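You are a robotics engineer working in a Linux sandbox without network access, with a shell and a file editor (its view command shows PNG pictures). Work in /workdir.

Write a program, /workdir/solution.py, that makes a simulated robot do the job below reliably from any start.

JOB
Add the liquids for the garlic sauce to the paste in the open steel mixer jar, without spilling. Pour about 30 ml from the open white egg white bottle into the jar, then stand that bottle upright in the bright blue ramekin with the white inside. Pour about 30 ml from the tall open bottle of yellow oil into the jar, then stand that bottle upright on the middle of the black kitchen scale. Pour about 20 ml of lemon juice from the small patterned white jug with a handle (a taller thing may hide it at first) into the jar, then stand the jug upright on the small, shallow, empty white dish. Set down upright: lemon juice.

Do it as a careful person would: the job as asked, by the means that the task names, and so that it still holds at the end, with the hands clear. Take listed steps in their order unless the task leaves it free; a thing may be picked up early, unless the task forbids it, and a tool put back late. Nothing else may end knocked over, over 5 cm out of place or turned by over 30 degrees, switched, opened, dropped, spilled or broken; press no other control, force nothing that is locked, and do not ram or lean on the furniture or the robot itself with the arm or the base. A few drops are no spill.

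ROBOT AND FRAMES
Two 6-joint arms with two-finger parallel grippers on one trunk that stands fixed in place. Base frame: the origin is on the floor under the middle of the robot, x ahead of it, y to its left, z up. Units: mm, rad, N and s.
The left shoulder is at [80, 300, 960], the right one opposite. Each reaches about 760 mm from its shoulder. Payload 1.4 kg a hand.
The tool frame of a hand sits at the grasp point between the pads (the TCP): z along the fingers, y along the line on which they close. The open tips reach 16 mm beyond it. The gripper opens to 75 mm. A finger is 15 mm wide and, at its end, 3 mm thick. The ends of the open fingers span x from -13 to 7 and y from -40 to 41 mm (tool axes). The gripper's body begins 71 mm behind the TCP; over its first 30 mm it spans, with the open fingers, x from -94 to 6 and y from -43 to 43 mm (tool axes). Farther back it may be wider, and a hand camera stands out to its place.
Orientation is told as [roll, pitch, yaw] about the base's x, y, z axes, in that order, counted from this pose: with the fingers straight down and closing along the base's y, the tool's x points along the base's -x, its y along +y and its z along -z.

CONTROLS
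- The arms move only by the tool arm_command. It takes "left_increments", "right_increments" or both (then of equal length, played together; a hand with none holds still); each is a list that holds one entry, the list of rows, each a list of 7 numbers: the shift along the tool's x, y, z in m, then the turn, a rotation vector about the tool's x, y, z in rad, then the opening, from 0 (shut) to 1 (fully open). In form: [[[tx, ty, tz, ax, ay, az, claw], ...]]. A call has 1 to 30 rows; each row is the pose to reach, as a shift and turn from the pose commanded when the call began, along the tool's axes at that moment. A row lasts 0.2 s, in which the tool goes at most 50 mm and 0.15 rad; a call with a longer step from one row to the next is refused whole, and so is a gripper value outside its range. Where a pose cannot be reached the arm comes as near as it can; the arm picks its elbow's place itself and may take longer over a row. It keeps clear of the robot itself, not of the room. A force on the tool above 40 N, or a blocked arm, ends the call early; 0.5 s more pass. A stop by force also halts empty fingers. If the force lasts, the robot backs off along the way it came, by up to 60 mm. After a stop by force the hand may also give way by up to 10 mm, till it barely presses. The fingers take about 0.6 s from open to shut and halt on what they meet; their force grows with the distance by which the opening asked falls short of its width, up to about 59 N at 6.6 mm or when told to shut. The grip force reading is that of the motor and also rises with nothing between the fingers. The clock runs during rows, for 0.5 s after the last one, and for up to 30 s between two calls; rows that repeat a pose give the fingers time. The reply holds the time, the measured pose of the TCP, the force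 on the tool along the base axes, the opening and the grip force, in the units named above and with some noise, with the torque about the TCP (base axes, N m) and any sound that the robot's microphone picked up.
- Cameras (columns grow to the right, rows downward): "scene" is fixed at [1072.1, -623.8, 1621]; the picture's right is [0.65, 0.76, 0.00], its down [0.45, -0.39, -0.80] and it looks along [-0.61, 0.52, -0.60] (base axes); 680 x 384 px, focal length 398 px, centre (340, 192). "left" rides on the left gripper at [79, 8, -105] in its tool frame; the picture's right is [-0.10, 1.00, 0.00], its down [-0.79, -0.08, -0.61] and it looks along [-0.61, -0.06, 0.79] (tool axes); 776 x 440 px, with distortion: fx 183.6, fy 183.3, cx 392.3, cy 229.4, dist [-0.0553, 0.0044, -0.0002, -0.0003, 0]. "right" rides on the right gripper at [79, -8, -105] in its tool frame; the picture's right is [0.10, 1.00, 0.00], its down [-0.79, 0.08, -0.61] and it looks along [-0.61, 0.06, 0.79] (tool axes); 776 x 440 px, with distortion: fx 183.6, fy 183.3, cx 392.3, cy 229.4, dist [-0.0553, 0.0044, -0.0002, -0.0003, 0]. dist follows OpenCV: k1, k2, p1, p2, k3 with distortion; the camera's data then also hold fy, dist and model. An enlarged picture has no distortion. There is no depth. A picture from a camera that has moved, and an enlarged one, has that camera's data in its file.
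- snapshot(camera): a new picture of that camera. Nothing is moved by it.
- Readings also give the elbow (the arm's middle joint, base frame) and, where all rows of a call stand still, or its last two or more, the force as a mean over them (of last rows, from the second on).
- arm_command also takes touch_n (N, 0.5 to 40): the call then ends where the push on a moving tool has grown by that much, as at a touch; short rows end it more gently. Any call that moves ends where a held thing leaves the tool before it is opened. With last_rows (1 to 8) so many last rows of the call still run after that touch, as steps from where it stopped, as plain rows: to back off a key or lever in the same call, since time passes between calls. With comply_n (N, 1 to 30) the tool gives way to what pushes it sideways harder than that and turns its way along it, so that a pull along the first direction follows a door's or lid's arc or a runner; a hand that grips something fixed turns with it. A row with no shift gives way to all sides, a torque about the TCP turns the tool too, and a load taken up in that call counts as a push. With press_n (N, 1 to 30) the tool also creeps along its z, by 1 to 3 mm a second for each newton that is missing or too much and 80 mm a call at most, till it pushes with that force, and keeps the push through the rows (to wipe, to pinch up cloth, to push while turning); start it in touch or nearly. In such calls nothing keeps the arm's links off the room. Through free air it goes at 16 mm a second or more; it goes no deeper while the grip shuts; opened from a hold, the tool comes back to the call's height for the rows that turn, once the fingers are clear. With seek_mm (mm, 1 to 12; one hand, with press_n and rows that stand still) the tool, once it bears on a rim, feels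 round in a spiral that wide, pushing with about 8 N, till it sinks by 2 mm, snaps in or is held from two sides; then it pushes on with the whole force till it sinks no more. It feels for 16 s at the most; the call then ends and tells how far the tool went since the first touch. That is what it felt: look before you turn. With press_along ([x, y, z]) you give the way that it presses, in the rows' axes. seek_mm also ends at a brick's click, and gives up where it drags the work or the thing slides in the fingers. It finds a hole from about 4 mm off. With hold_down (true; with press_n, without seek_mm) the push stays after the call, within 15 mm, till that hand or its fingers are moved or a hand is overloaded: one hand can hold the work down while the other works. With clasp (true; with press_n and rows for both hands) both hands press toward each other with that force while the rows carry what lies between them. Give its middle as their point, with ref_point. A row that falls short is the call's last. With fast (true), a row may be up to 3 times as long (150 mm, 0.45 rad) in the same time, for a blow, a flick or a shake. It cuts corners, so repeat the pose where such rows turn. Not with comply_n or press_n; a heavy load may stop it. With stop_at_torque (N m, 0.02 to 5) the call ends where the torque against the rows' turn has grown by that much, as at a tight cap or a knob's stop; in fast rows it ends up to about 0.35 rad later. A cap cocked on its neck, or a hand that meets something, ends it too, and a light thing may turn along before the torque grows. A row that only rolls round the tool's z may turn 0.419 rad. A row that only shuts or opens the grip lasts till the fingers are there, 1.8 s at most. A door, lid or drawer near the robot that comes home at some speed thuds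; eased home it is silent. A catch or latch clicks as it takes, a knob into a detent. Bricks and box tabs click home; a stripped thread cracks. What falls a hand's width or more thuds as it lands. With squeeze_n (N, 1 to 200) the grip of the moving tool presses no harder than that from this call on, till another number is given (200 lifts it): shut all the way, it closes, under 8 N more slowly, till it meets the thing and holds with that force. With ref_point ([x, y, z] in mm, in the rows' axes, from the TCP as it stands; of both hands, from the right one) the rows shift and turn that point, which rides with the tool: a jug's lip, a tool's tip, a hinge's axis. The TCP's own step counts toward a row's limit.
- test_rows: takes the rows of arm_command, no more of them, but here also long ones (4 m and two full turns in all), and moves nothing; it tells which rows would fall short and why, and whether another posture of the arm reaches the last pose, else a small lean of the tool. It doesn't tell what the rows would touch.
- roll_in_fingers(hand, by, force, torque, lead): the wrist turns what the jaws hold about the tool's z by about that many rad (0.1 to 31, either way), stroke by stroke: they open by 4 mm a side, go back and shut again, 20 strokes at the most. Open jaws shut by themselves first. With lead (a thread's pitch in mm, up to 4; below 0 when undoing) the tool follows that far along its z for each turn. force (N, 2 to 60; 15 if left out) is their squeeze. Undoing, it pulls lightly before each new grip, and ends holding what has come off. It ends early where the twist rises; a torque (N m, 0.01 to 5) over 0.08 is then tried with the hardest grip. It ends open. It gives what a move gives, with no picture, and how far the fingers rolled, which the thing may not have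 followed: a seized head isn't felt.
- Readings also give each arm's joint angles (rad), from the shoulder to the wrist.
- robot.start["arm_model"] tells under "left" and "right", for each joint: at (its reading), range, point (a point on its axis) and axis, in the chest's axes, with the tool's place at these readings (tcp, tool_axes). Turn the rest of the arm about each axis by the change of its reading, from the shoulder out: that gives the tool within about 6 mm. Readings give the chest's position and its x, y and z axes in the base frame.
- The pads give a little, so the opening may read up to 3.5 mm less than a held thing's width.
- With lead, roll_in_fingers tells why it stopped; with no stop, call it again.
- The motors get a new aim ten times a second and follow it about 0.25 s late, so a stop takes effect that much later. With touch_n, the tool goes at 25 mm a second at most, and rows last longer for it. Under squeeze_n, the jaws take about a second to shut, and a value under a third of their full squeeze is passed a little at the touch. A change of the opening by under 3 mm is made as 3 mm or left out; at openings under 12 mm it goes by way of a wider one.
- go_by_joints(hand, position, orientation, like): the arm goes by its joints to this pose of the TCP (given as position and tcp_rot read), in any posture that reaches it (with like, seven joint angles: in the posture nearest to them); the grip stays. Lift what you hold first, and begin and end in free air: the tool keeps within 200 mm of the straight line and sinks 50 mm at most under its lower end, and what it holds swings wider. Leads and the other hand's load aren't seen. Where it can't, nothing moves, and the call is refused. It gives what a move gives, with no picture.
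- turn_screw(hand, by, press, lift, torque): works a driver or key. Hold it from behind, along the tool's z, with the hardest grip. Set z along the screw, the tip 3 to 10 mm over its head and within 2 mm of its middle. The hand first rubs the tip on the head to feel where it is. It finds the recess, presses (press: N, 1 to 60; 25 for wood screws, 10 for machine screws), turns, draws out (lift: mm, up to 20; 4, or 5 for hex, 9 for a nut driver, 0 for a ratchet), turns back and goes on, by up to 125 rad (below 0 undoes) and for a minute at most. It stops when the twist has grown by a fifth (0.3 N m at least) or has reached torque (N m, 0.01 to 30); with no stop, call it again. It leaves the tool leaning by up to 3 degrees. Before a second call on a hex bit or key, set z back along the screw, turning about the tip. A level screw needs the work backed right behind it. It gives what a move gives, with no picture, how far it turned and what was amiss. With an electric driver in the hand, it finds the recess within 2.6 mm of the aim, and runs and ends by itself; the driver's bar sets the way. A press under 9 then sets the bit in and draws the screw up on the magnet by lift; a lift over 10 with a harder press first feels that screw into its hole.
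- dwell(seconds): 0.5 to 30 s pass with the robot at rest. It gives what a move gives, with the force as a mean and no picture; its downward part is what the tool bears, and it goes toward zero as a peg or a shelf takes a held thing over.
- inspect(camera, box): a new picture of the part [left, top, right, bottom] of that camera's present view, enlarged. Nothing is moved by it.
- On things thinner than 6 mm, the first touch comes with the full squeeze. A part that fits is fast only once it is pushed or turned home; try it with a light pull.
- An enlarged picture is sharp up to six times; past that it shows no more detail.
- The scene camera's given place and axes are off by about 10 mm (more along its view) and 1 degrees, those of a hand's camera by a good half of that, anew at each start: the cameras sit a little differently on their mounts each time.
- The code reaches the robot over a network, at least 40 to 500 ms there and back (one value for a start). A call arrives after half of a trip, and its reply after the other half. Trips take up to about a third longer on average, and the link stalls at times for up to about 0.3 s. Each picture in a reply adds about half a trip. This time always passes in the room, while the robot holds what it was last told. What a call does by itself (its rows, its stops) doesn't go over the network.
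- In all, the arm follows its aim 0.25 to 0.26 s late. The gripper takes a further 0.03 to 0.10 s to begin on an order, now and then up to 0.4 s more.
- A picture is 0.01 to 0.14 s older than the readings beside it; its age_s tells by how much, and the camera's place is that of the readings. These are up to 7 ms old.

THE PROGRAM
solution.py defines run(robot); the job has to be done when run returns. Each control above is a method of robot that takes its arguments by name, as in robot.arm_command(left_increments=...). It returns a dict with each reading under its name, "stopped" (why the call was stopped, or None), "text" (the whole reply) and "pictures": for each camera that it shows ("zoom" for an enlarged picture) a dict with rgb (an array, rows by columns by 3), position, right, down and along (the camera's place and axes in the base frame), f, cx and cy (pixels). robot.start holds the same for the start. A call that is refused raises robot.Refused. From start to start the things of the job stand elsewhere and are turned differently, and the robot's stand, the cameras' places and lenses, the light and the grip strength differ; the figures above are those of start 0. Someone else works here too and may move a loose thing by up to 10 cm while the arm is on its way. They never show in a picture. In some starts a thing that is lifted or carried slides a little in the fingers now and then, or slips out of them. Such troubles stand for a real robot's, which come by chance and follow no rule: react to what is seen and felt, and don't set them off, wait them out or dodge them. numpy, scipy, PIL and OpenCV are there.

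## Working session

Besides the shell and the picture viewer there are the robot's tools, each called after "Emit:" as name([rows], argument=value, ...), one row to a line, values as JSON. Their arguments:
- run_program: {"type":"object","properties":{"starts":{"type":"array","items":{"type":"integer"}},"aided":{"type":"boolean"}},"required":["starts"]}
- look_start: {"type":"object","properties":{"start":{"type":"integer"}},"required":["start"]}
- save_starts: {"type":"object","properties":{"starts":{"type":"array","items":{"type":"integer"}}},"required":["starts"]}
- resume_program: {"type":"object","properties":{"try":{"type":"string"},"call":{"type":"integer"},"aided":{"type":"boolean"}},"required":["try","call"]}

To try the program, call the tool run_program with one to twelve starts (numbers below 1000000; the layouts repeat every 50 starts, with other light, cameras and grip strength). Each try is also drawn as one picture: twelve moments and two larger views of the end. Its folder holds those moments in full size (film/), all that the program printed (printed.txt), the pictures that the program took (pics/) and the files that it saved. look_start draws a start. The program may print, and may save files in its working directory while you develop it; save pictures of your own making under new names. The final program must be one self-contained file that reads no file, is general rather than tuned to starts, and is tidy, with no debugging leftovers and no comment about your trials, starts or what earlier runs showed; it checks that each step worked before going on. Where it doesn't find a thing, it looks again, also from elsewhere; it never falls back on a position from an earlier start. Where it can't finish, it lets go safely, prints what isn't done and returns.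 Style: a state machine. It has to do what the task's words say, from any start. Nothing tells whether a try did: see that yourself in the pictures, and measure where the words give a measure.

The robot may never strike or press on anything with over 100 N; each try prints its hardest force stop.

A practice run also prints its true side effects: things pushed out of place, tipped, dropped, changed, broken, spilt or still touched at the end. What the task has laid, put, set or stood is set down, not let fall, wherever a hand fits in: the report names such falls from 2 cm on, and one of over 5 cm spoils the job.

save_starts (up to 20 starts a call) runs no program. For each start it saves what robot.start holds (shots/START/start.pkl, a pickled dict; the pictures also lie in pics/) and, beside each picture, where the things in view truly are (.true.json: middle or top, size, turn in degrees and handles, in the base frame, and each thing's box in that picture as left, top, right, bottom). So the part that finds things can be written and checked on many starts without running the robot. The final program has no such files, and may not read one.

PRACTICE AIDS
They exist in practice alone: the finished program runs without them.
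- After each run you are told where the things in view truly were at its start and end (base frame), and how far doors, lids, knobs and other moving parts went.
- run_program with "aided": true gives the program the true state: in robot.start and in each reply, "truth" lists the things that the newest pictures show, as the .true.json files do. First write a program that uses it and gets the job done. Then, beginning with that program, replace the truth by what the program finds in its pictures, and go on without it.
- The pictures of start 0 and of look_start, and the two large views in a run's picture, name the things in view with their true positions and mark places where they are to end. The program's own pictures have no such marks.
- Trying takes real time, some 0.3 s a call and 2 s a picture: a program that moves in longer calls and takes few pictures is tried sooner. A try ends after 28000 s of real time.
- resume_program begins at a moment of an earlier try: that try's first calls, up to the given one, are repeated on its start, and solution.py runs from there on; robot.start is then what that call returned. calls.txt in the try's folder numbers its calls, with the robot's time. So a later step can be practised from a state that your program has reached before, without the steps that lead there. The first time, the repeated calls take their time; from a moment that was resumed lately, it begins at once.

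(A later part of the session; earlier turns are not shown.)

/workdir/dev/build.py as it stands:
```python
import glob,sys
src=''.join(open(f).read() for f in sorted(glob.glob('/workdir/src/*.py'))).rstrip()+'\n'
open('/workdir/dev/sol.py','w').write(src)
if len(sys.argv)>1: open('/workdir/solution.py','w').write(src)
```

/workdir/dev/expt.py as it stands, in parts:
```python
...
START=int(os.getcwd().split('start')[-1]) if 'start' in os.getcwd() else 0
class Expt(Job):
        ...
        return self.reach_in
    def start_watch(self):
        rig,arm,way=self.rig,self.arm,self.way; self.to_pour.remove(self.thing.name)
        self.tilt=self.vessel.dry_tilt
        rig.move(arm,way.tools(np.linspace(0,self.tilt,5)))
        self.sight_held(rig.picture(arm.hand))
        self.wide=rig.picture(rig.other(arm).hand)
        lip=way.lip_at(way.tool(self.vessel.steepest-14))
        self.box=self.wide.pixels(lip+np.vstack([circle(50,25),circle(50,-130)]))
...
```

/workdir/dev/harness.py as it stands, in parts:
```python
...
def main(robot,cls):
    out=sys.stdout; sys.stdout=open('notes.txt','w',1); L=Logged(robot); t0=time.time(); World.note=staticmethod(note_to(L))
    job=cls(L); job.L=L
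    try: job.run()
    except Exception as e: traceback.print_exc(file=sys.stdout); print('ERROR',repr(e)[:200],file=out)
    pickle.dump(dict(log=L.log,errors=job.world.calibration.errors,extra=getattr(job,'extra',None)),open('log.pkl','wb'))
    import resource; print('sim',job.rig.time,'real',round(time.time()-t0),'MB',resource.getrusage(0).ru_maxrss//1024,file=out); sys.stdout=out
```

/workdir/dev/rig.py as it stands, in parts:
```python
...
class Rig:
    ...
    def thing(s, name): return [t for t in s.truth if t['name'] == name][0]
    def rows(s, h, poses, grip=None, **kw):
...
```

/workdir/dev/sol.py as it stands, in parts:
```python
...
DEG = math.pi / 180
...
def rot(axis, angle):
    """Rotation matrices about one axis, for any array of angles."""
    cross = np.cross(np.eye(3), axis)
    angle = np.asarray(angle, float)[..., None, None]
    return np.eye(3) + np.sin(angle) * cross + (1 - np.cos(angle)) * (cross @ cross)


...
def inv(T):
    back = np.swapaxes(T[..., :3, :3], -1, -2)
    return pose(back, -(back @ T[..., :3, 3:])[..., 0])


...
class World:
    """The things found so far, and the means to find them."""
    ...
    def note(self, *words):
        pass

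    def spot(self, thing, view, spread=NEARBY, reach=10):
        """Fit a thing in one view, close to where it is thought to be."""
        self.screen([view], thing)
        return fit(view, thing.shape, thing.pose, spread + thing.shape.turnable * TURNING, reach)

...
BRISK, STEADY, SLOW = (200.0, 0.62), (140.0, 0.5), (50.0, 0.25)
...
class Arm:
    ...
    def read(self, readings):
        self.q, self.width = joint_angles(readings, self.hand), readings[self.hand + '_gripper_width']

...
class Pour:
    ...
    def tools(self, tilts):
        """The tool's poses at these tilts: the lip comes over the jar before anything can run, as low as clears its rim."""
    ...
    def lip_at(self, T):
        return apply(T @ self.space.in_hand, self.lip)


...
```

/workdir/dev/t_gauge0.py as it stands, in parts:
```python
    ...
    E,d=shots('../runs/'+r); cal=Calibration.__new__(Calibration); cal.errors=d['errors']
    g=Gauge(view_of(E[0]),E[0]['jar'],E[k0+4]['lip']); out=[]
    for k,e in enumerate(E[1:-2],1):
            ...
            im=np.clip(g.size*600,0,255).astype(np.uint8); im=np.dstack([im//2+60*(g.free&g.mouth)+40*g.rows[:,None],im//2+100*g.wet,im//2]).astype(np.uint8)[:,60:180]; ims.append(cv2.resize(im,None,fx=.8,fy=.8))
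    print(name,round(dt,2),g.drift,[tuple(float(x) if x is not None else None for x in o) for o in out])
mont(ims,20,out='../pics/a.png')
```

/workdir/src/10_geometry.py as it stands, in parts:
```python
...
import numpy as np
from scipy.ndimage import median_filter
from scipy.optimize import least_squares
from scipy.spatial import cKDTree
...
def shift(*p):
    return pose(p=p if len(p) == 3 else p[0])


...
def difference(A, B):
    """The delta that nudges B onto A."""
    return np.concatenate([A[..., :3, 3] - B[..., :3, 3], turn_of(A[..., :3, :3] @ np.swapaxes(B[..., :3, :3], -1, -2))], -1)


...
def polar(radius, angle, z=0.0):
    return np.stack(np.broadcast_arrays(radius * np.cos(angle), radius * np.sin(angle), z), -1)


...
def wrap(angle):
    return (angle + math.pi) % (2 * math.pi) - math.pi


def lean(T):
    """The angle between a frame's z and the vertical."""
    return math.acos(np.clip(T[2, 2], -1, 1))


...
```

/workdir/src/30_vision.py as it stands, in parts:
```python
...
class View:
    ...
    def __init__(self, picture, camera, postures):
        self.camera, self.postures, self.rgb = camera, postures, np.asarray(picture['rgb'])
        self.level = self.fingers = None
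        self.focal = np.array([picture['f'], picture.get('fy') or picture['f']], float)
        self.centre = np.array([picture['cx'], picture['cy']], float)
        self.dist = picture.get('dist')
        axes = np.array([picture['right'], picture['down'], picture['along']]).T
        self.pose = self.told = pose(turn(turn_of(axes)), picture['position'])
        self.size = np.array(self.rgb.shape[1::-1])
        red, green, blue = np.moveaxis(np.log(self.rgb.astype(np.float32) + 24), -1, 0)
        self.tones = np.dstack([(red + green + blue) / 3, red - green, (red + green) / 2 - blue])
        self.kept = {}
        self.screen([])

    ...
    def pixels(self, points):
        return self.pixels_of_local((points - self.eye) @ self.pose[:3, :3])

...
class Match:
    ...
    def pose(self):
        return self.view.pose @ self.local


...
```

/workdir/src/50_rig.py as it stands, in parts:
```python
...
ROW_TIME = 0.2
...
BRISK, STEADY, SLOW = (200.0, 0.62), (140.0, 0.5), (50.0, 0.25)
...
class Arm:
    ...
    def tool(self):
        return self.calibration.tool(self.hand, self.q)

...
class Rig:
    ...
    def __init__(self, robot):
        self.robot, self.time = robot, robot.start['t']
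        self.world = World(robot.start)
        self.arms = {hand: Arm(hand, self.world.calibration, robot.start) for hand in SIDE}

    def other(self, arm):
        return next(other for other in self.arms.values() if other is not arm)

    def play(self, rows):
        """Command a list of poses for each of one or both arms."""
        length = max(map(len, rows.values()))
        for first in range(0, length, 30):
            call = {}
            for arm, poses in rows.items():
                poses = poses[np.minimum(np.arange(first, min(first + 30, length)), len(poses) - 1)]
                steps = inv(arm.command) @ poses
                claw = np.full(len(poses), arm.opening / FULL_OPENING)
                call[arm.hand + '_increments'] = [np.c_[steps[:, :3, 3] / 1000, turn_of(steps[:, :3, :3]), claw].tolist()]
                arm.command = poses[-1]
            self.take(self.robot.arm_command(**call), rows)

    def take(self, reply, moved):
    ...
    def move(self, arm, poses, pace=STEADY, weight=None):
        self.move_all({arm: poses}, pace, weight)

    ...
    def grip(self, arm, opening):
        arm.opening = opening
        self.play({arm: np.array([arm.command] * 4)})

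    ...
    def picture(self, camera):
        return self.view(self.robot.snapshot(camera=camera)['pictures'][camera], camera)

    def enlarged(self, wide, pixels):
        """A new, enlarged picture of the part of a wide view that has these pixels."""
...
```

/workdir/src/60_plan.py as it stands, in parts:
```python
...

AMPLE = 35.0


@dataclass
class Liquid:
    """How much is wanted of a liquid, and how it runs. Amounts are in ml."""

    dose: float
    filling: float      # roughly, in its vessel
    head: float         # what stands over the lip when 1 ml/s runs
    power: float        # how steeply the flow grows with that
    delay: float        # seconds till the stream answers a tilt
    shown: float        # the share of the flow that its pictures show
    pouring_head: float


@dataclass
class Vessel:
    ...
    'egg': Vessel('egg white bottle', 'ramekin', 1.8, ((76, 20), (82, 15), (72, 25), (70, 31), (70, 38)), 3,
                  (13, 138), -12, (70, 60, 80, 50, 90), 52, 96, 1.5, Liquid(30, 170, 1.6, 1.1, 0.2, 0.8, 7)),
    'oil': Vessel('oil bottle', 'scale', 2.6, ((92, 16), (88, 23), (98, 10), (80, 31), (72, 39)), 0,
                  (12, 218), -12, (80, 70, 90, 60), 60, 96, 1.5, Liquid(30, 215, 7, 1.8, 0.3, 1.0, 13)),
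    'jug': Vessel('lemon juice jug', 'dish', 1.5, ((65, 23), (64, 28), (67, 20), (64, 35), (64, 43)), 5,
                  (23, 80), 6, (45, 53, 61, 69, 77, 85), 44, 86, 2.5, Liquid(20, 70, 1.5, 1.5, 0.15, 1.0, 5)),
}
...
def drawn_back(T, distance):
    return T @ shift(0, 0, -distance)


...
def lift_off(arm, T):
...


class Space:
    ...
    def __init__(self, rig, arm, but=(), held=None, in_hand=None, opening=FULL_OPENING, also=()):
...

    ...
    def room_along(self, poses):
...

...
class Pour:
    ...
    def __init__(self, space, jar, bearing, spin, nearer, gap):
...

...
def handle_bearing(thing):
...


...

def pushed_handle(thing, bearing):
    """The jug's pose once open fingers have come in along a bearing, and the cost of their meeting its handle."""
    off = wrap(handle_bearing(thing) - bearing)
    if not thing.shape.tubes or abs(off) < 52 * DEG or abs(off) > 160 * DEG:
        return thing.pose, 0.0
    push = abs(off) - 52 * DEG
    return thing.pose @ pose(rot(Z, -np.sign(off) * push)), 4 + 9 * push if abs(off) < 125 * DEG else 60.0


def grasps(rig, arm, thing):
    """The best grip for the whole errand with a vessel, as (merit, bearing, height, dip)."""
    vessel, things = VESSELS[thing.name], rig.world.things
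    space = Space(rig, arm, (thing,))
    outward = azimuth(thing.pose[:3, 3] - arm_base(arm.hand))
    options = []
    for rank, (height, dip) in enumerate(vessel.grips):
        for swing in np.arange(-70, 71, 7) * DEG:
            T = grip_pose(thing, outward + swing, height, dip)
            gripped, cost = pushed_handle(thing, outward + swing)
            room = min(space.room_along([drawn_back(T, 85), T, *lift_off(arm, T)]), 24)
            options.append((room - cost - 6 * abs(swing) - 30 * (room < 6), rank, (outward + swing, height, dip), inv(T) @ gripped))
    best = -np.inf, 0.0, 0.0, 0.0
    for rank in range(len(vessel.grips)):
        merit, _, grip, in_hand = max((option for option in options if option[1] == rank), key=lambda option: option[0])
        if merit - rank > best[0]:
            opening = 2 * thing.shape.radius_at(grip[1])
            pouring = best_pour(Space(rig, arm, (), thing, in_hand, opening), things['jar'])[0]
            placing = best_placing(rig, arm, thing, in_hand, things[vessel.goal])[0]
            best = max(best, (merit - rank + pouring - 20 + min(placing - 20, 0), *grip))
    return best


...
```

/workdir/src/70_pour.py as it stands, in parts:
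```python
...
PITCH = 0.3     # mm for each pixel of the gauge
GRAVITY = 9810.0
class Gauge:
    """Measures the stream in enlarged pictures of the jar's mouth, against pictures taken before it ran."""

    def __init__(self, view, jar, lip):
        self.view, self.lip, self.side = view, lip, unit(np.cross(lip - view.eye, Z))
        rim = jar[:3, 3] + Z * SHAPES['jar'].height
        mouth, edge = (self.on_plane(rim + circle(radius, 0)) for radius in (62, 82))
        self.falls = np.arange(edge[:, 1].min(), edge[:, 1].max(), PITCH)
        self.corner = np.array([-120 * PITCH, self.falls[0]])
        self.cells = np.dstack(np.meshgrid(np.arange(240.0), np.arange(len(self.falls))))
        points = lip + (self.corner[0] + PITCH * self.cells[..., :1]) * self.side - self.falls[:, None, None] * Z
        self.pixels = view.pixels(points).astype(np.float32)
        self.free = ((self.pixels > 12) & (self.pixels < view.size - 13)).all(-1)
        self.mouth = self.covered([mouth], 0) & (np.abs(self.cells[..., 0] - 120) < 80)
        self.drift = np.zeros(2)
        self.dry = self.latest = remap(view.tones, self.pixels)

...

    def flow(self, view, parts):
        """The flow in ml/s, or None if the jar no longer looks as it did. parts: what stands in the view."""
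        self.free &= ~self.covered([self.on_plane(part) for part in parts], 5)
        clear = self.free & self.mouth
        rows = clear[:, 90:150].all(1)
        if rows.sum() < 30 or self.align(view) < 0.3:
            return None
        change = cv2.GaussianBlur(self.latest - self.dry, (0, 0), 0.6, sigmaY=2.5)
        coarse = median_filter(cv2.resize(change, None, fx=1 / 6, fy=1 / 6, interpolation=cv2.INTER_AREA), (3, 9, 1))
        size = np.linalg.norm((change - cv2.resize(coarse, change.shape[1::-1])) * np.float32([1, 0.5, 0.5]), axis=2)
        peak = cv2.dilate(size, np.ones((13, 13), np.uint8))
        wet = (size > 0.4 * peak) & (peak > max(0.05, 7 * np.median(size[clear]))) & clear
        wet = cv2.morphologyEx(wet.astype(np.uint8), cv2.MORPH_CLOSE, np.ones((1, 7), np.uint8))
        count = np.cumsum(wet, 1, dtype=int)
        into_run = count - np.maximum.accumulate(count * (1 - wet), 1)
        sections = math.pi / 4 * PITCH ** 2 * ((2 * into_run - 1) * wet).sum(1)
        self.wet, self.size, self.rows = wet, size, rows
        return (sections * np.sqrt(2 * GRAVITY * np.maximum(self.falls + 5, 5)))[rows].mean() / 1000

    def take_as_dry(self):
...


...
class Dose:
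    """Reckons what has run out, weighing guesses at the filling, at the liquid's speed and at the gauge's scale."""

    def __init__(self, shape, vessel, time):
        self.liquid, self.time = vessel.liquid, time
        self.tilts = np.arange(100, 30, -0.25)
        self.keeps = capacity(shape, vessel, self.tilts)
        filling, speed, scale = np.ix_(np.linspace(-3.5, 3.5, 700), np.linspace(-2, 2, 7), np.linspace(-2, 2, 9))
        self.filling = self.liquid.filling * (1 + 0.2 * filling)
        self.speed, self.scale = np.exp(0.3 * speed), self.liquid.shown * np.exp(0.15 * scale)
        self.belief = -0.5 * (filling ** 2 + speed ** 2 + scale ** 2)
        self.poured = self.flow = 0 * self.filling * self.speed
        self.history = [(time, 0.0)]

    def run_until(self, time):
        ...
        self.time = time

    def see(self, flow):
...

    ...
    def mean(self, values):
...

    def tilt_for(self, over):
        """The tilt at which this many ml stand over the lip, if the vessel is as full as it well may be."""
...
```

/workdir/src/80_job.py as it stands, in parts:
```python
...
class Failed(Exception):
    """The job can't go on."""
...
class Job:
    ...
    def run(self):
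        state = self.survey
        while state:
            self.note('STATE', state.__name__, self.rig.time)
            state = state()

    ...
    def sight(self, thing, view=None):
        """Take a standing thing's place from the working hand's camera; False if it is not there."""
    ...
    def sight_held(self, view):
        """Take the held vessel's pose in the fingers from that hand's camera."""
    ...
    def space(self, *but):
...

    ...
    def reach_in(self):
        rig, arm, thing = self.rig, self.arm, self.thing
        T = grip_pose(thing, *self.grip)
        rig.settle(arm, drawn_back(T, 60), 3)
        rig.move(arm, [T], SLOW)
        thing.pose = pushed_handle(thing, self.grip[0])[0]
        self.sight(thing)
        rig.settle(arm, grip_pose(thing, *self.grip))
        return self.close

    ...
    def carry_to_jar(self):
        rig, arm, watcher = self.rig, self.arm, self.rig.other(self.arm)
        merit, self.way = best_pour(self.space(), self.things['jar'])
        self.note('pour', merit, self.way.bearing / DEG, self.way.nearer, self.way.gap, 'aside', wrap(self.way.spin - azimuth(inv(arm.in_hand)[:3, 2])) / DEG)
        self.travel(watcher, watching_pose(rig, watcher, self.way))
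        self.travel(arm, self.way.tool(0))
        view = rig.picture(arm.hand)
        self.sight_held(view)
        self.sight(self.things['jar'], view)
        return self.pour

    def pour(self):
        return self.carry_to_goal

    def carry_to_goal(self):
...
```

View /workdir/pics/a.png

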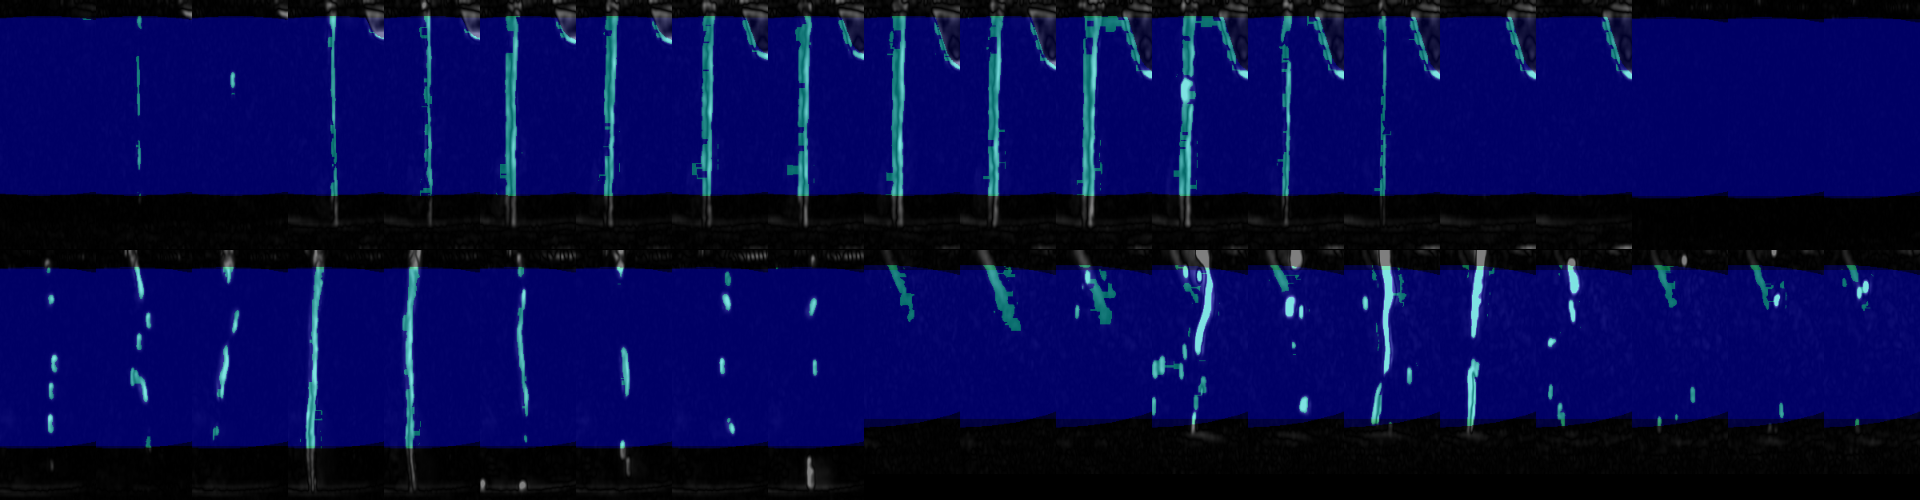

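```bash
cd /workdir && python3 - <<'E'
p='/workdir/src/70_pour.py'; s=open(p).read()
a=s.index("        change = cv2.GaussianBlur(self.latest"); b=s.index("        count = np.cumsum")
s=s[:a]+'''        change = cv2.GaussianBlur(self.latest - self.dry, (0, 0), 0.6, sigmaY=self.liquid.smear / PITCH)
        broad = cv2.medianBlur(np.clip(128.5 + 120 * change, 0, 255).astype(np.uint8), 35)
        size = np.linalg.norm((change - (broad - np.float32(128)) / 120) * np.float32([1, 0.5, 0.5]), axis=2)
        peak = cv2.dilate(size, np.ones((5, 21), np.uint8))
        wet = (size > 0.35 * peak) & (peak > max(self.liquid.contrast, 6 * np.median(size[clear]))) & clear
        wet = cv2.morphologyEx(wet.astype(np.uint8), cv2.MORPH_CLOSE, np.ones((1, 7), np.uint8))
'''+s[b:]
s=s.replace("def __init__(self, view, jar, lip):\n        self.view,","def __init__(self, view, jar, lip, liquid):\n        self.liquid = liquid\n        self.view,").replace("for part in parts], 5)","for part in parts], 9)")
open(p,'w').write(s)
p='/workdir/src/10_geometry.py'; s=open(p).read()
s=s.replace("from scipy.ndimage import median_filter\n",""); open(p,'w').write(s)
p='/workdir/src/60_plan.py'; s=open(p).read()
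s=s.replace("    pouring_head: float\n","    pouring_head: float\n    contrast: float\n    smear: float\n")
s=s.replace("0.8, 7))","0.8, 7, 0.06, 2.5))").replace("1.0, 13))","1.0, 13, 0.14, 0.4))").replace("1.0, 5))","1.0, 5, 0.22, 0.4))")
open(p,'w').write(s)
E
python3 dev/build.py && cd dev && sed -i "s/E\[k0+4\]\['lip'\])/E[k0+4]['lip'],VESSELS[name].liquid)/; s/tuple(float(x) if/tuple(round(float(x),2) if/" t_gauge0.py && python3 t_gauge0.py
```

```text
egg 0.02 [-1.05  2.78] [(101.4, 61.9, 0.0, 0.9), (103.2, 66.0, 4.59, 0.87), (103.2, 66.0, 1.93, 0.89), (104.5, 70.3, 0.0, 0.89), (104.5, 70.3, 0.0, 0.9), (106.0, 73.0, 0.79, 0.87), (106.0, 73.0, 0.37, 0.87), (107.4, 75.6, 3.03, 0.79), (107.4, 75.6, 4.29, 0.79), (108.4, 78.4, 13.39, 0.77), (108.4, 78.4, 9.65, 0.77), (109.4, 79.9, 12.16, 0.75), (109.4, 79.9, 11.41, 0.76), (110.4, 81.9, 12.66, 0.74), (110.4, 81.9, 11.97, 0.73), (111.4, 84.2, 17.29, 0.71), (111.4, 84.2, 14.31, 0.72), (113.2, 84.2, 5.55, 0.73), (114.8, 84.2, 3.34, 0.77), (116.5, 84.2, 0.07, 0.81), (118.2, 84.2, 0.06, 0.81)]
oil 0.03 [-2.25 -0.83] [(103.9, 72.5, 0.0, 0.93), (106.0, 78.5, 0.0, 0.93), (106.0, 78.5, 0.0, 0.94), (107.4, 80.7, 0.0, 0.93), (107.4, 80.7, 0.0, 0.94), (108.9, 82.9, 0.0, 0.93), (108.9, 82.9, 0.0, 0.94), (110.2, 83.6, 0.0, 0.93), (110.2, 83.6, 0.0, 0.94), (111.5, 84.5, 0.0, 0.93), (111.5, 84.5, 0.0, 0.94), (112.9, 85.8, 0.0, 0.93), (112.9, 85.8, 1.44, 0.88), (114.2, 86.6, 3.05, 0.9), (114.2, 86.6, 2.99, 0.87), (115.5, 87.7, 7.89, 0.86), (115.5, 87.7, 8.42, 0.85), (117.5, 87.7, 3.22, 0.82), (119.4, 87.7, 1.88, 0.85), (121.3, 87.7, 1.59, 0.86), (123.2, 87.7, 0.71, 0.86)]
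jug 0.02 [-0.57  2.22] [(140.8, 48.6, 0.0, 0.87), (142.4, 53.2, 0.0, 0.79), (142.4, 53.2, 0.0, 0.85), (144.0, 57.1, 0.0, 0.87), (144.0, 57.1, 0.0, 0.89), (145.6, 61.4, 0.0, 0.83), (145.6, 61.4, 0.0, 0.86), (147.2, 64.8, 0.0, 0.84), (147.2, 64.8, 0.38, 0.83), (148.8, 68.7, 6.53, 0.78), (148.8, 68.7, 2.1, 0.82), (150.4, 73.1, 5.01, 0.76), (150.4, 73.1, 5.65, 0.78), (152.4, 73.1, 1.93, 0.79), (154.2, 73.1, 0.22, 0.8), (156.1, 73.1, 0.29, 0.81), (157.9, 73.1, 0.6, 0.8)]
```

View /workdir/pics/a.png

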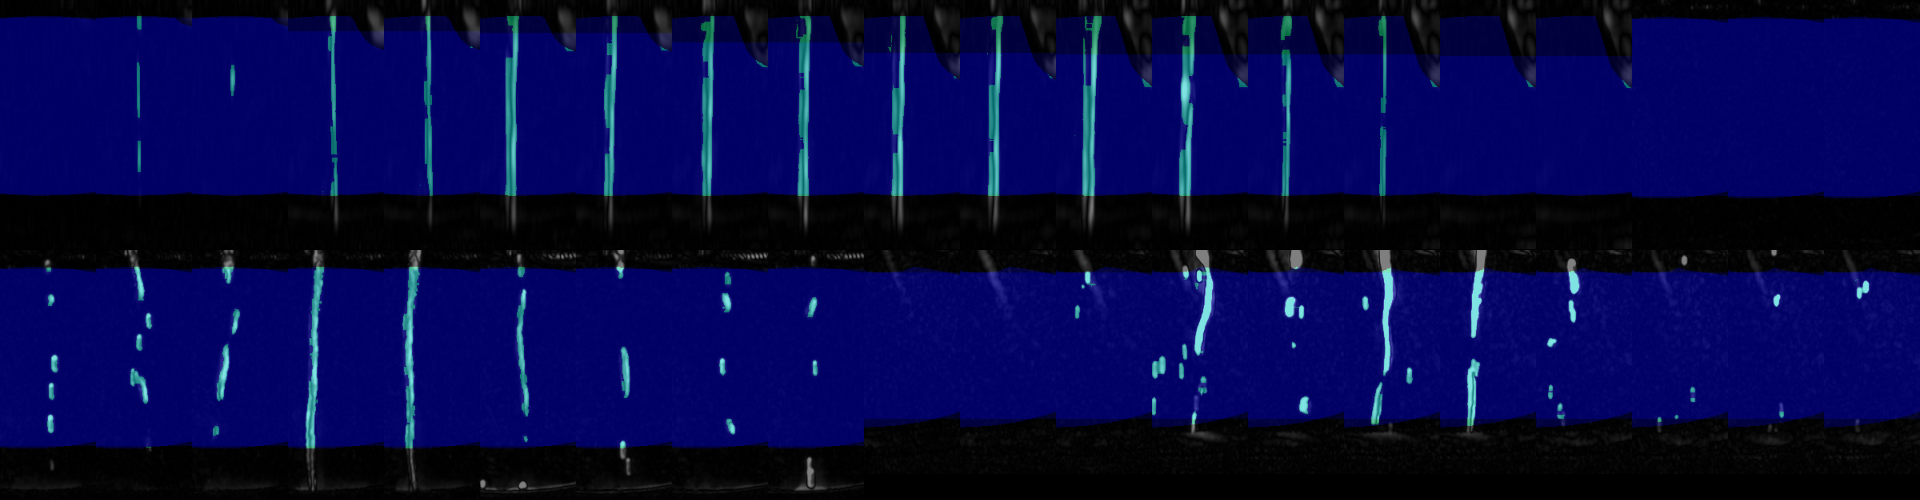

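```bash
cd /workdir && python3 - <<'E'
p='/workdir/src/70_pour.py'; s=open(p).read()
s=s.replace("def flow(self, view, parts):","def flow(self, view, lip, parts):")
s=s.replace("""        return (sections * np.sqrt(2 * GRAVITY * np.maximum(self.falls + 5, 5)))[rows].mean() / 1000
""","""        flows = (sections * np.sqrt(2 * GRAVITY * np.maximum(self.falls + lip[2] - self.lip[2] + 5, 5)))[rows] / 1000
        return float(np.median(flows) if self.liquid.smear > 1 else np.mean(flows))
""")
s=s.replace("def __init__(self, shape, vessel, time):","def __init__(self, shape, vessel, time, tilt):").replace("[(time, 0.0)]","[(time, tilt)]")
open(p,'w').write(s)
p='/workdir/src/30_vision.py'; s=open(p).read()
s=s.replace("        self.level = self.fingers = None\n","        self.level, self.fingers, self.age = None, None, picture.get('age_s', 0.0)\n"); open(p,'w').write(s)
p='/workdir/src/50_rig.py'; s=open(p).read()
s=s.replace("            self.take(self.robot.arm_command(**call), rows)\n","""            before, duration = self.time, ROW_TIME * len(poses) + 0.5
            self.take(self.robot.arm_command(**call), rows)
            self.began, self.pause = self.time - duration, self.time - duration - before
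""").replace("        self.world = World(robot.start)\n","        self.began = self.pause = 0.0\n        self.world = World(robot.start)\n")
open(p,'w').write(s)
p='/workdir/src/80_job.py'; s=open(p).read()
s=s.replace("""        return self.pour

    def pour(self):
        return self.carry_to_goal
""","""        return self.tip_over

    def tip(self, tilt, pace=STEADY):
        count = 2 + int(abs(tilt - self.tilt) / 12)
        self.rig.move(self.arm, self.way.tools(np.linspace(self.tilt, tilt, count)[1:]), pace)
        self.tilt = tilt

    def tip_over(self):
        rig, arm, way, vessel, jar = self.rig, self.arm, self.way, self.vessel, self.things['jar']
        self.tilt, way.space = 0, self.space()
        self.tip(vessel.dry_tilt)
        self.sight_held(rig.picture(arm.hand))
        way.space = self.space()
        self.tip(vessel.dry_tilt + 5)
        self.wide = rig.picture(rig.other(arm).hand)
        match = self.world.spot(jar, self.wide)
        self.note('watch', match.score, match.seen, difference(match.pose, jar.pose) / [1, 1, 1, DEG, DEG, DEG])
        self.offset = match.pose[:3, 3] - jar.pose[:3, 3]
        lip = way.lip_at(way.tool(vessel.steepest - 14)) + self.offset
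        self.box = self.wide.pixels(np.r_[lip[:2], match.pose[2, 3] + jar.shape.height]) + [[-64, -36], [64, 36]]
        self.gauge = Gauge(rig.enlarged(self.wide, self.box), match.pose, lip, vessel.liquid)
        self.dose = Dose(self.thing.shape, vessel, rig.time, lean(self.thing.pose) / DEG)
        return self.pour

    def pour(self):
        rig, arm, dose, liquid = self.rig, self.arm, self.dose, self.vessel.liquid
        missing, before = liquid.dose - dose.mean(dose.poured), dose.history[-1][1]
        step = dose.tilt_for(min(liquid.pouring_head, missing + 0.8 * liquid.head)) - before
        self.tip(self.tilt + np.clip(step, 0, 3))
        dose.history += [(rig.began + 0.25, before), (rig.time - 0.2, lean(self.thing.pose) / DEG)]
        view = rig.enlarged(self.wide, self.box)
        parts = [part + self.offset for part in arm.parts()[:5] + self.thing.parts()]
        flow = self.gauge.flow(view, self.way.lip_at(arm.tool) + self.offset, parts)
        if flow is None:
            raise Failed('stream not in sight')
        trip = min(0.4 * rig.pause, 0.6)
        dose.run_until(rig.time + trip - view.age)
        dose.see(flow)
        if flow < 0.1 and dose.mean(dose.poured) < 1:
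            self.gauge.take_as_dry()
        self.record(view, flow, parts)
        coming = dose.mean(dose.flow) * (1.5 * trip + 0.5 + liquid.delay + 0.5 * (rig.pause + 0.7))
        if dose.mean(dose.poured) + coming > liquid.dose or self.tilt > self.vessel.steepest:
            return self.tip_back
        return self.pour

    def record(self, *what):
        pass

    def tip_back(self):
        self.tip(self.tilt - 10, BRISK)
        self.rig.grip(self.arm, 0)
        self.tip(0)
        self.to_pour.remove(self.thing.name)
        return self.carry_to_goal
""")
s=s.replace("""            self.note('STATE', state.__name__, self.rig.time)
""","""            if state != self.pour:
                self.note('STATE', state.__name__, self.rig.time)
""")
open(p,'w').write(s)
p='/workdir/dev/expt.py'; s=open(p).read()
s=s[:s.index("    def start_watch")]+'''    def tip_over(self):
        n=super().tip_over(); v=self.gauge.view
        self.extra.append(dict(kind='gauge',name=self.thing.name,n=self.L.n,cycle=self.weighings,pose=v.pose,focal=v.focal,centre=v.centre,lip=self.gauge.lip,jar=shift(self.offset)@self.things['jar'].pose,t=self.rig.time,tilt=lean(self.thing.pose)/DEG))
        return n
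    def record(self,v,flow,parts):
        d=self.dose; rig=self.rig
        self.extra.append(dict(kind='shot',n=self.L.n,cycle=self.weighings,tilt=lean(self.thing.pose)/DEG,t=rig.time,began=rig.began,pause=rig.pause,age=v.age,vessel=self.thing.pose.copy(),lip=self.way.lip_at(self.arm.tool)+self.offset,pose=v.pose,focal=v.focal,centre=v.centre,weight=self.arm.weight,q=self.arm.q,parts=[p.astype(np.float32) for p in parts],flow=flow))
        self.note('   t',rig.time,'cmd',self.tilt,'tilt',lean(self.thing.pose)/DEG,'flow',flow,'model',d.mean(d.flow),'poured',d.mean(d.poured),'fill',d.mean(d.filling),'rows',self.gauge.rows.sum())
    def tip_back(self):
        rig=self.rig; self.tip(self.tilt-10,BRISK)
        self.extra.append(dict(kind='back',cycle=self.weighings,t=rig.time,began=rig.began,tilt=lean(self.thing.pose)/DEG))
        rig.enlarged(self.wide,self.box); rig.picture(self.wide.camera)
        self.tip(0); self.to_pour.remove(self.thing.name)
        return self.carry_to_goal
'''
open(p,'w').write(s)
E
python3 dev/build.py && cat > solution.py <<'E'
import sys; sys.path.insert(0,'/workdir/dev')
from expt import *
class Dev(Expt):
    which={51:'egg',57:'oil',13:'jug',3:'jug'}[START]; cycles=2
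def run(robot): main(robot,Dev)
E
cd dev && python3 t_plan.py '[2,3,4,5,6,13]'
```

```text
2 egg sw0 d20 r27 a-70 n0 g20 s20 pm20 lm33 1s | oil sw-7 d23 r24 a80 n0 g20 s26 pm20 lm35 1s | jug sw-7 d23 r24 a61 n26 g20 s5 pm6 lm30 2s
3 egg sw0 d20 r27 a-70 n0 g20 s20 pm20 lm33 1s | oil sw21 d23 r26 a80 n0 g20 s26 pm20 lm35 1s | jug sw-7 d23 r24 a61 n26 g20 s5 pm7 lm30 2s
4 egg sw0 d20 r27 a-70 n0 g20 s20 pm20 lm33 1s | oil sw7 d31 r28 a80 n0 g20 s17 pm19 lm35 1s | jug sw-21 d35 r25 a77 n15 g20 s1 pm0 lm35 3s
5 egg sw0 d20 r27 a-70 n0 g20 s20 pm20 lm32 1s | oil sw0 d16 r33 a80 n0 g20 s35 pm20 lm35 1s | jug sw-14 d23 r24 a61 n15 g20 s5 pm7 lm30 2s
6 egg sw0 d20 r27 a-70 n0 g20 s20 pm20 lm33 1s | oil sw7 d31 r25 a80 n0 g20 s17 pm19 lm35 1s | jug sw-21 d28 r25 a-61 n36 g20 s5 pm3 lm35 2s
13 egg sw0 d20 r27 a-70 n0 g20 s20 pm20 lm33 1s | oil sw7 d31 r23 a80 n0 g20 s17 pm19 lm35 1s | jug sw-7 d28 r22 a77 n15 g20 s1 pm3 lm35 1s
```

```bash
cd /workdir && python3 - <<'E'
p='/workdir/src/60_plan.py'; s=open(p).read()
a=s.index("def pushed_handle"); b=s.index("def grasps")
s=s[:a]+'''def pushed_handle(thing, bearing):
    """The jug's pose once an open finger has pushed its handle out of the way, and the cost of that."""
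    off = wrap(handle_bearing(thing) - bearing)
    if not thing.shape.tubes or abs(off) < 42 * DEG or abs(off) > 160 * DEG:
        return thing.pose, 0.0
    push = abs(off) - 42 * DEG
    turned = shift(polar(9 * push, bearing)) @ thing.pose @ pose(rot(Z, -np.sign(off) * push))
    return turned, 2 + 9 * push if abs(off) < 125 * DEG else 60.0


'''+s[b:]
s=s.replace("""            room = min(space.room_along([drawn_back(T, 85), T, *lift_off(arm, T)]), 24)
            options.append((room - cost - 6 * abs(swing) - 30 * (room < 6), rank, (outward + swing, height, dip), inv(T) @ gripped))
""","""            farthest = shift(polar(OVERSHOOT * (cost > 0), outward + swing)) @ T
            room = min(space.room_along([drawn_back(T, 85), T, farthest, *lift_off(arm, T)]), 24)
            in_hand = inv(T) @ pose(gripped[:3, :3], thing.pose[:3, 3])
            options.append((room - cost - 6 * abs(swing) - 30 * (room < 6), rank, (outward + swing, height, dip), in_hand))
""")
s=s.replace("AMPLE = 35.0\n","AMPLE = 35.0\nOVERSHOOT = 26.0    # how far the open fingers go past the jug to turn its handle away\n")
open(p,'w').write(s)
p='/workdir/src/80_job.py'; s=open(p).read()
s=s.replace("""        rig.move(arm, [T], SLOW)
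        thing.pose = pushed_handle(thing, self.grip[0])[0]
        self.sight(thing)
""","""        turned, cost = pushed_handle(thing, self.grip[0])
        rig.move(arm, [T, shift(polar(OVERSHOOT, self.grip[0])) @ T, T] if cost else [T], SLOW)
        thing.pose = turned
        self.sight(thing)
""")
open(p,'w').write(s)
E
python3 dev/build.py && cd dev && python3 t_plan.py 'range(0,30)' | sed 's/.*| jug/jug/' | cat -n
```

```text
     1	jug sw-7 d28 r23 a85 n36 g20 s2 pm-4 lm35 1s
     2	jug sw-7 d28 r28 a61 n15 g20 s11 pm11 lm34 2s
     3	jug sw-7 d23 r24 a69 n0 g20 s9 pm9 lm30 2s
     4	jug sw-7 d23 r24 a61 n15 g20 s12 pm11 lm30 2s
     5	jug sw-21 d35 r25 a77 n15 g20 s3 pm1 lm35 2s
     6	jug sw-14 d23 r24 a61 n0 g20 s11 pm12 lm30 2s
     7	jug sw-21 d28 r25 a-61 n26 g15 s13 pm6 lm35 2s
     8	jug sw-7 d23 r24 a-61 n26 g20 s11 pm7 lm30 2s
     9	jug sw-7 d23 r24 a-61 n15 g20 s10 pm10 lm30 2s
    10	jug sw0 d23 r24 a53 n0 g20 s17 pm18 lm30 1s
    11	jug sw-7 d23 r1 a-77 n36 g20 s5 pm0 lm30 NO0 2s
    12	jug sw-7 d23 r24 a-85 n26 g20 s3 pm-1 lm30 2s
    13	jug sw0 d23 r12 a85 n26 g20 s1 pm-1 lm30 2s
    14	jug sw-7 d28 r22 a69 n36 g20 s9 pm6 lm35 1s
    15	jug sw-21 d23 r24 a69 n0 g20 s7 pm8 lm30 2s
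    16	jug sw0 d28 r30 a69 n15 g20 s9 pm7 lm35 2s
    17	jug sw-7 d28 r22 a85 n26 g20 s2 pm-1 lm35 1s
    18	jug sw-14 d23 r24 a-69 n26 g20 s12 pm7 lm30 2s
    19	jug sw-7 d28 r20 a53 n15 g20 s15 pm15 lm35 2s
    20	jug sw-7 d23 r24 a61 n26 g20 s5 pm6 lm30 2s
    21	jug sw-7 d23 r20 a-85 n26 g20 s2 pm-2 lm30 1s
    22	jug sw0 d23 r24 a-45 n15 g20 s11 pm13 lm30 1s
    23	jug sw-21 d28 r28 a85 n15 g20 s0 pm-2 lm35 3s
    24	jug sw-42 d28 r32 a69 n15 g20 s2 pm4 lm35 2s
    25	jug sw-28 d23 r16 a61 n15 g20 s9 pm10 lm30 2s
    26	jug sw0 d28 r13 a85 n26 g20 s3 pm-0 lm35 1s
    27	jug sw-21 d28 r25 a-69 n15 g20 s10 pm8 lm35 2s
    28	jug sw0 d23 r22 a-85 n36 g20 s1 pm-4 lm30 2s
    29	jug sw0 d23 r9 a-85 n26 g20 s2 pm-2 lm30 2s
    30	jug sw-42 d23 r24 a69 n0 g20 s2 pm5 lm30 3s
```

Emit:
run_program(starts=[51,57,13,3], aided=true)

```text
start 51: the program ran to its end; ended at 203 s after 207 calls; force stops 0; side effects: none; picture: runs/020_start51/film.png
truly, at the start (base frame, mm): egg white bottle middle [414.0, 143.0, 969.0], turned -56.0 degrees; steel mixer jar middle [504.0, -20.0, 986.0], turned -180.0 degrees; ramekin middle [529.0, 198.0, 923.0], turned -90.0 degrees; oil bottle middle [493.0, -206.0, 1009.0], turned 77.0 degrees; kitchen scale pan top [448.0, -350.0, 918.0], turned -90.0 degrees; lemon juice jug middle [596.0, -213.0, 940.0], turned -84.0 degrees; dip dish middle [348.0, -175.0, 913.0], turned -69.0 degrees; egg white bottle cap middle [400.0, 350.0, 908.0], turned -90.0 degrees; kitchen scale tare button middle [344.0, -405.0, 919.0], slid to -0.0 (shut 0.0, open 2.0); kitchen scale middle [430.0, -350.0, 909.0], turned -90.0 degrees; lid clip middle [486.0, 534.0, 918.0], turned to 0.0 degrees (shut 0.0, open 95.0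); lid clip middle [360.0, 591.0, 918.0], turned to 0.0 degrees (shut 0.0, open 95.0); small feed cap middle [440.0, 600.0, 1004.0], turned -90.0 degrees; domed lid middle [440.0, 600.0, 950.0], turned -90.0 degrees; speed dial middle [612.0, 103.0, 970.0], turned to 0.0 degrees (shut 0.0, open 120.0); salt pot middle [600.0, -515.0, 920.0], turned -90.0 degrees
truly, at the end (base frame, mm): egg white bottle middle [450.0, -352.0, 987.0], turned -112.0 degrees; steel mixer jar middle [504.0, -20.0, 986.0], turned -180.0 degrees; ramekin middle [529.0, 198.0, 923.0], turned -90.0 degrees; oil bottle middle [493.0, -206.0, 1009.0], turned 77.0 degrees; kitchen scale pan top [448.0, -350.0, 918.0], turned -90.0 degrees; lemon juice jug middle [596.0, -213.0, 940.0], turned -84.0 degrees; dip dish middle [348.0, -175.0, 913.0], turned -69.0 degrees; kitchen scale tare button middle [344.0, -405.0, 919.0], slid to -0.0 (shut 0.0, open 2.0); kitchen scale middle [430.0, -350.0, 909.0], turned -90.0 degrees; overload reset button middle [645.0, 89.0, 1032.0], slid to -0.0 (shut 0.0, open 3.0); speed dial middle [612.0, 103.0, 970.0], turned to 0.0 degrees (shut 0.0, open 120.0); drive coupler middle [700.0, 150.0, 1075.0], turned to -0.0 degrees (shut 0.0, open 360.0); mixer grinder middle [700.0, 150.0, 998.0], turned -90.0 degrees; salt pot middle [600.0, -515.0, 920.0], turned -90.0 degrees; egg white bottle cap middle [400.0, 350.0, 908.0], turned -90.0 degrees; brown kitchen towel middle [736.0, 186.0, 966.0], its own corners [[892.0, 72.0, 903.0], [590.0, 302.0, 903.0], [609.0, 128.0, 1031.0], [696.0, 44.0, 1002.0]], 40% lying open
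truly, parts that move: kitchen scale tare button slides from 0 (shut) to 2 (open) mm: -0 at the start, -0 to -0 on the way, -0 at the end; lid clip turns from 0 (shut) to 95 (open) degrees: 0 at the start, 0 to 0 on the way, 0 at the end; lid clip turns from 0 (shut) to 95 (open) degrees: 0 at the start, 0 to 0 on the way, 0 at the end; speed dial turns from 0 (shut) to 120 (open) degrees: 0 at the start, 0 to 0 on the way, 0 at the end; lid clip turns from 0 (shut) to 95 (open) degrees: 0 at the start, 0 to 0 on the way, 0 at the end; drive coupler turns from 0 (shut) to 360 (open) degrees: -0 at the start, -0 to -0 on the way, -0 at the end; overload reset button slides from 0 (shut) to 3 (open) mm: -0 at the start, -0 to -0 on the way, -0 at the end
sim 203.0 real 1299 MB 375

start 57: the program ran to its end; ended at 52 s after 22 calls; force stops 0; side effects: none; picture: runs/020_start57/film.png
truly, at the start (base frame, mm): egg white bottle middle [581.0, 133.0, 969.0], turned -128.0 degrees; steel mixer jar middle [554.0, -20.0, 986.0], turned -180.0 degrees; ramekin middle [442.0, 266.0, 923.0], turned 175.0 degrees; oil bottle middle [545.0, -208.0, 1009.0], turned -145.0 degrees; kitchen scale pan top [498.0, -350.0, 918.0], turned -90.0 degrees; lemon juice jug middle [655.0, -181.0, 940.0], turned 87.0 degrees; dip dish middle [410.0, -140.0, 913.0], turned -90.0 degrees; kitchen scale tare button middle [394.0, -405.0, 919.0], slid to -0.0 (shut 0.0, open 2.0); kitchen scale middle [480.0, -350.0, 909.0], turned -90.0 degrees; egg white bottle cap middle [450.0, 350.0, 908.0], turned -90.0 degrees; lid clip middle [410.0, 591.0, 918.0], turned to 0.0 degrees (shut 0.0, open 95.0); lid clip middle [536.0, 534.0, 918.0], turned to 0.0 degrees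 (shut 0.0, open 95.0); whipping rotor middle [570.0, -20.0, 941.0], turned to -0.0 degrees (shut 0.0, open 360.0); top drawer middle [589.0, -58.0, 779.0], slid to 0.0 (shut 0.0, open 475.0); speed dial middle [662.0, 103.0, 970.0], turned to 0.0 degrees (shut 0.0, open 120.0); domed lid middle [490.0, 600.0, 950.0], turned -90.0 degrees
truly, at the end (base frame, mm): egg white bottle middle [581.0, 133.0, 969.0], turned -128.0 degrees; steel mixer jar middle [554.0, -20.0, 986.0], turned -180.0 degrees; ramekin middle [442.0, 266.0, 923.0], turned 175.0 degrees; oil bottle middle [545.0, -208.0, 1009.0], turned -145.0 degrees; kitchen scale pan top [498.0, -350.0, 918.0], turned -90.0 degrees; lemon juice jug middle [655.0, -181.0, 940.0], turned 87.0 degrees; dip dish middle [410.0, -140.0, 913.0], turned -90.0 degrees; kitchen scale middle [480.0, -350.0, 909.0], turned -90.0 degrees; kitchen scale tare button middle [394.0, -405.0, 919.0], slid to -0.0 (shut 0.0, open 2.0); whipping rotor middle [570.0, -20.0, 941.0], turned to -0.0 degrees (shut 0.0, open 360.0); egg white bottle cap middle [450.0, 350.0, 908.0], turned -90.0 degrees; small feed cap middle [490.0, 600.0, 1004.0], turned -90.0 degrees; lid clip middle [410.0, 591.0, 918.0], turned to 0.0 degrees (shut 0.0, open 95.0); lid clip middle [536.0, 534.0, 918.0], turned to 0.0 degrees (shut 0.0, open 95.0); floral mug middle [811.0, -305.0, 940.0], turned -70.0 degrees; domed lid middle [490.0, 600.0, 950.0], turned -90.0 degrees
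truly, parts that move: kitchen scale tare button slides from 0 (shut) to 2 (open) mm: -0 at the start, -0 to -0 on the way, -0 at the end; lid clip turns from 0 (shut) to 95 (open) degrees: 0 at the start, 0 to 0 on the way, 0 at the end; lid clip turns from 0 (shut) to 95 (open) degrees: 0 at the start, 0 to 0 on the way, 0 at the end; whipping rotor turns from 0 (shut) to 360 (open) degrees: -0 at the start, -0 to -0 on the way, -0 at the end; top drawer slides from 0 (shut) to 475 (open) mm: 0 at the start, 0 to 0 on the way, 0 at the end; speed dial turns from 0 (shut) to 120 (open) degrees: 0 at the start, 0 to 0 on the way, 0 at the end; lid clip turns from 0 (shut) to 95 (open) degrees: 0 at the start, 0 to 0 on the way, 0 at the end; drive coupler turns from 0 (shut) to 360 (open) degrees: -0 at the start, -0 to -0 on the way, -0 at the end
ERROR Failed('not there')
sim 51.6 real 152 MB 367

start 13: the program ran to its end; ended at 132 s after 79 calls; force stops 0; side effects: none; picture: runs/020_start13/film.png
truly, at the start (base frame, mm): egg white bottle middle [571.0, 164.0, 969.0], turned 155.0 degrees; steel mixer jar middle [607.0, -2.0, 986.0], turned -3.0 degrees; ramekin middle [655.0, 343.0, 923.0], turned 94.0 degrees; oil bottle middle [622.0, -179.0, 1009.0], turned 140.0 degrees; kitchen scale pan top [598.0, -350.0, 918.0], turned -90.0 degrees; lemon juice jug middle [730.0, -225.0, 940.0], turned -90.0 degrees; dip dish middle [502.0, -169.0, 913.0], turned 96.0 degrees; egg white bottle cap middle [550.0, 350.0, 908.0], turned -90.0 degrees; kitchen scale middle [580.0, -350.0, 909.0], turned -90.0 degrees; lid clip middle [510.0, 591.0, 918.0], turned to 0.0 degrees (shut 0.0, open 95.0); lid clip middle [636.0, 534.0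, 918.0], turned to 0.0 degrees (shut 0.0, open 95.0); domed lid middle [590.0, 600.0, 950.0], turned -90.0 degrees; small feed cap middle [590.0, 600.0, 1004.0], turned -90.0 degrees; top drawer middle [689.0, -58.0, 779.0], slid to 0.0 (shut 0.0, open 475.0); salt pot middle [750.0, -515.0, 920.0], turned -90.0 degrees; speed dial middle [762.0, 103.0, 970.0], turned to 0.0 degrees (shut 0.0, open 120.0)
truly, at the end (base frame, mm): egg white bottle middle [571.0, 164.0, 969.0], turned 155.0 degrees; steel mixer jar middle [607.0, -2.0, 986.0], turned -3.0 degrees; ramekin middle [655.0, 343.0, 923.0], turned 94.0 degrees; oil bottle middle [508.0, -166.0, 1017.0], turned 122.0 degrees; kitchen scale pan top [598.0, -350.0, 918.0], turned -90.0 degrees; lemon juice jug middle [602.0, -363.0, 958.0], turned -51.0 degrees; dip dish middle [504.0, -168.0, 913.0], turned 95.0 degrees; kitchen scale middle [580.0, -350.0, 909.0], turned -90.0 degrees; salt pot middle [750.0, -515.0, 920.0], turned -90.0 degrees; egg white bottle cap middle [550.0, 350.0, 908.0], turned -90.0 degrees; floral mug middle [911.0, -305.0, 940.0], turned -70.0 degrees; oil bottle cap middle [870.0, -520.0, 908.0], turned -90.0 degrees; clean floral bowl middle [780.0, -640.0, 928.0], turned -90.0 degrees; yellow egg separator middle [770.0, -662.0, 944.0], turned -115.0 degrees; small feed cap middle [590.0, 600.0, 1004.0], turned -90.0 degrees; lid clip middle [510.0, 591.0, 918.0], turned to 0.0 degrees (shut 0.0, open 95.0)
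truly, parts that move: lid clip turns from 0 (shut) to 95 (open) degrees: 0 at the start, 0 to 0 on the way, 0 at the end; lid clip turns from 0 (shut) to 95 (open) degrees: 0 at the start, 0 to 0 on the way, 0 at the end; top drawer slides from 0 (shut) to 475 (open) mm: 0 at the start, 0 to 0 on the way, 0 at the end; speed dial turns from 0 (shut) to 120 (open) degrees: 0 at the start, 0 to 0 on the way, 0 at the end; kitchen scale tare button slides from 0 (shut) to 2 (open) mm: -0 at the start, -0 to -0 on the way, -0 at the end; overload reset button slides from 0 (shut) to 3 (open) mm: -0 at the start, -0 to -0 on the way, -0 at the end; lid clip turns from 0 (shut) to 95 (open) degrees: 0 at the start, 0 to 0 on the way, 0 at the end
ERROR Stopped('stopped in row 8 (right hand): the held thing left the tool; the commanded pose is now the measured one')
sim 131.7 real 449 MB 370

start 3: the program ran to its end; ended at 266 s after 202 calls; force stops 0; side effects: none; picture: runs/020_start3/film.png
truly, at the start (base frame, mm): egg white bottle middle [419.0, 245.0, 969.0], turned -5.0 degrees; steel mixer jar middle [527.0, 11.0, 986.0], turned -179.0 degrees; ramekin middle [574.0, 319.0, 923.0], turned -45.0 degrees; oil bottle middle [572.0, -130.0, 1009.0], turned 97.0 degrees; kitchen scale pan top [498.0, -350.0, 918.0], turned -90.0 degrees; lemon juice jug middle [639.0, -228.0, 940.0], turned -88.0 degrees; dip dish middle [420.0, -148.0, 913.0], turned 36.0 degrees; kitchen scale tare button middle [394.0, -405.0, 919.0], slid to -0.0 (shut 0.0, open 2.0); egg white bottle cap middle [450.0, 350.0, 908.0], turned -90.0 degrees; kitchen scale middle [480.0, -350.0, 909.0], turned -90.0 degrees; lid clip middle [410.0, 591.0, 918.0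], turned to 0.0 degrees (shut 0.0, open 95.0); lid clip middle [536.0, 534.0, 918.0], turned to 0.0 degrees (shut 0.0, open 95.0); domed lid middle [490.0, 600.0, 950.0], turned -90.0 degrees; small feed cap middle [490.0, 600.0, 1004.0], turned -90.0 degrees; top drawer middle [589.0, -58.0, 779.0], slid to 0.0 (shut 0.0, open 475.0); salt pot middle [650.0, -515.0, 920.0], turned -90.0 degrees
truly, at the end (base frame, mm): egg white bottle middle [419.0, 245.0, 969.0], turned -5.0 degrees; steel mixer jar middle [527.0, 11.0, 986.0], turned -179.0 degrees; ramekin middle [574.0, 319.0, 923.0], turned -45.0 degrees; oil bottle middle [422.0, -147.0, 1017.0], turned 79.0 degrees; kitchen scale pan top [498.0, -350.0, 918.0], turned -90.0 degrees; lemon juice jug middle [512.0, -360.0, 958.0], turned -44.0 degrees; dip dish middle [420.0, -148.0, 913.0], turned 36.0 degrees; kitchen scale tare button middle [394.0, -405.0, 919.0], slid to -0.0 (shut 0.0, open 2.0); kitchen scale middle [480.0, -350.0, 909.0], turned -90.0 degrees; overload reset button middle [695.0, 89.0, 1032.0], slid to -0.0 (shut 0.0, open 3.0); speed dial middle [662.0, 103.0, 970.0], turned to 0.0 degrees (shut 0.0, open 120.0); drive coupler middle [750.0, 150.0, 1075.0], turned to -0.0 degrees (shut 0.0, open 360.0); egg white bottle cap middle [450.0, 350.0, 908.0], turned -90.0 degrees; mixer grinder middle [750.0, 150.0, 998.0], turned -90.0 degrees; salt pot middle [650.0, -515.0, 920.0], turned -90.0 degrees; brown kitchen towel middle [786.0, 186.0, 966.0], its own corners [[942.0, 72.0, 903.0], [640.0, 302.0, 903.0], [659.0, 128.0, 1031.0], [746.0, 44.0, 1002.0]], 40% lying open
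truly, parts that move: kitchen scale tare button slides from 0 (shut) to 2 (open) mm: -0 at the start, -0 to -0 on the way, -0 at the end; lid clip turns from 0 (shut) to 95 (open) degrees: 0 at the start, 0 to 0 on the way, 0 at the end; lid clip turns from 0 (shut) to 95 (open) degrees: 0 at the start, 0 to 0 on the way, 0 at the end; top drawer slides from 0 (shut) to 475 (open) mm: 0 at the start, 0 to 0 on the way, 0 at the end; speed dial turns from 0 (shut) to 120 (open) degrees: 0 at the start, 0 to 0 on the way, 0 at the end; whipping rotor turns from 0 (shut) to 360 (open) degrees: -0 at the start, -0 to -0 on the way, -0 at the end; drive coupler turns from 0 (shut) to 360 (open) degrees: -0 at the start, -0 to -0 on the way, -0 at the end; lid clip turns from 0 (shut) to 95 (open) degrees: 0 at the start, 0 to 0 on the way, 0 at the end
sim 265.1 real 1574 MB 380
```

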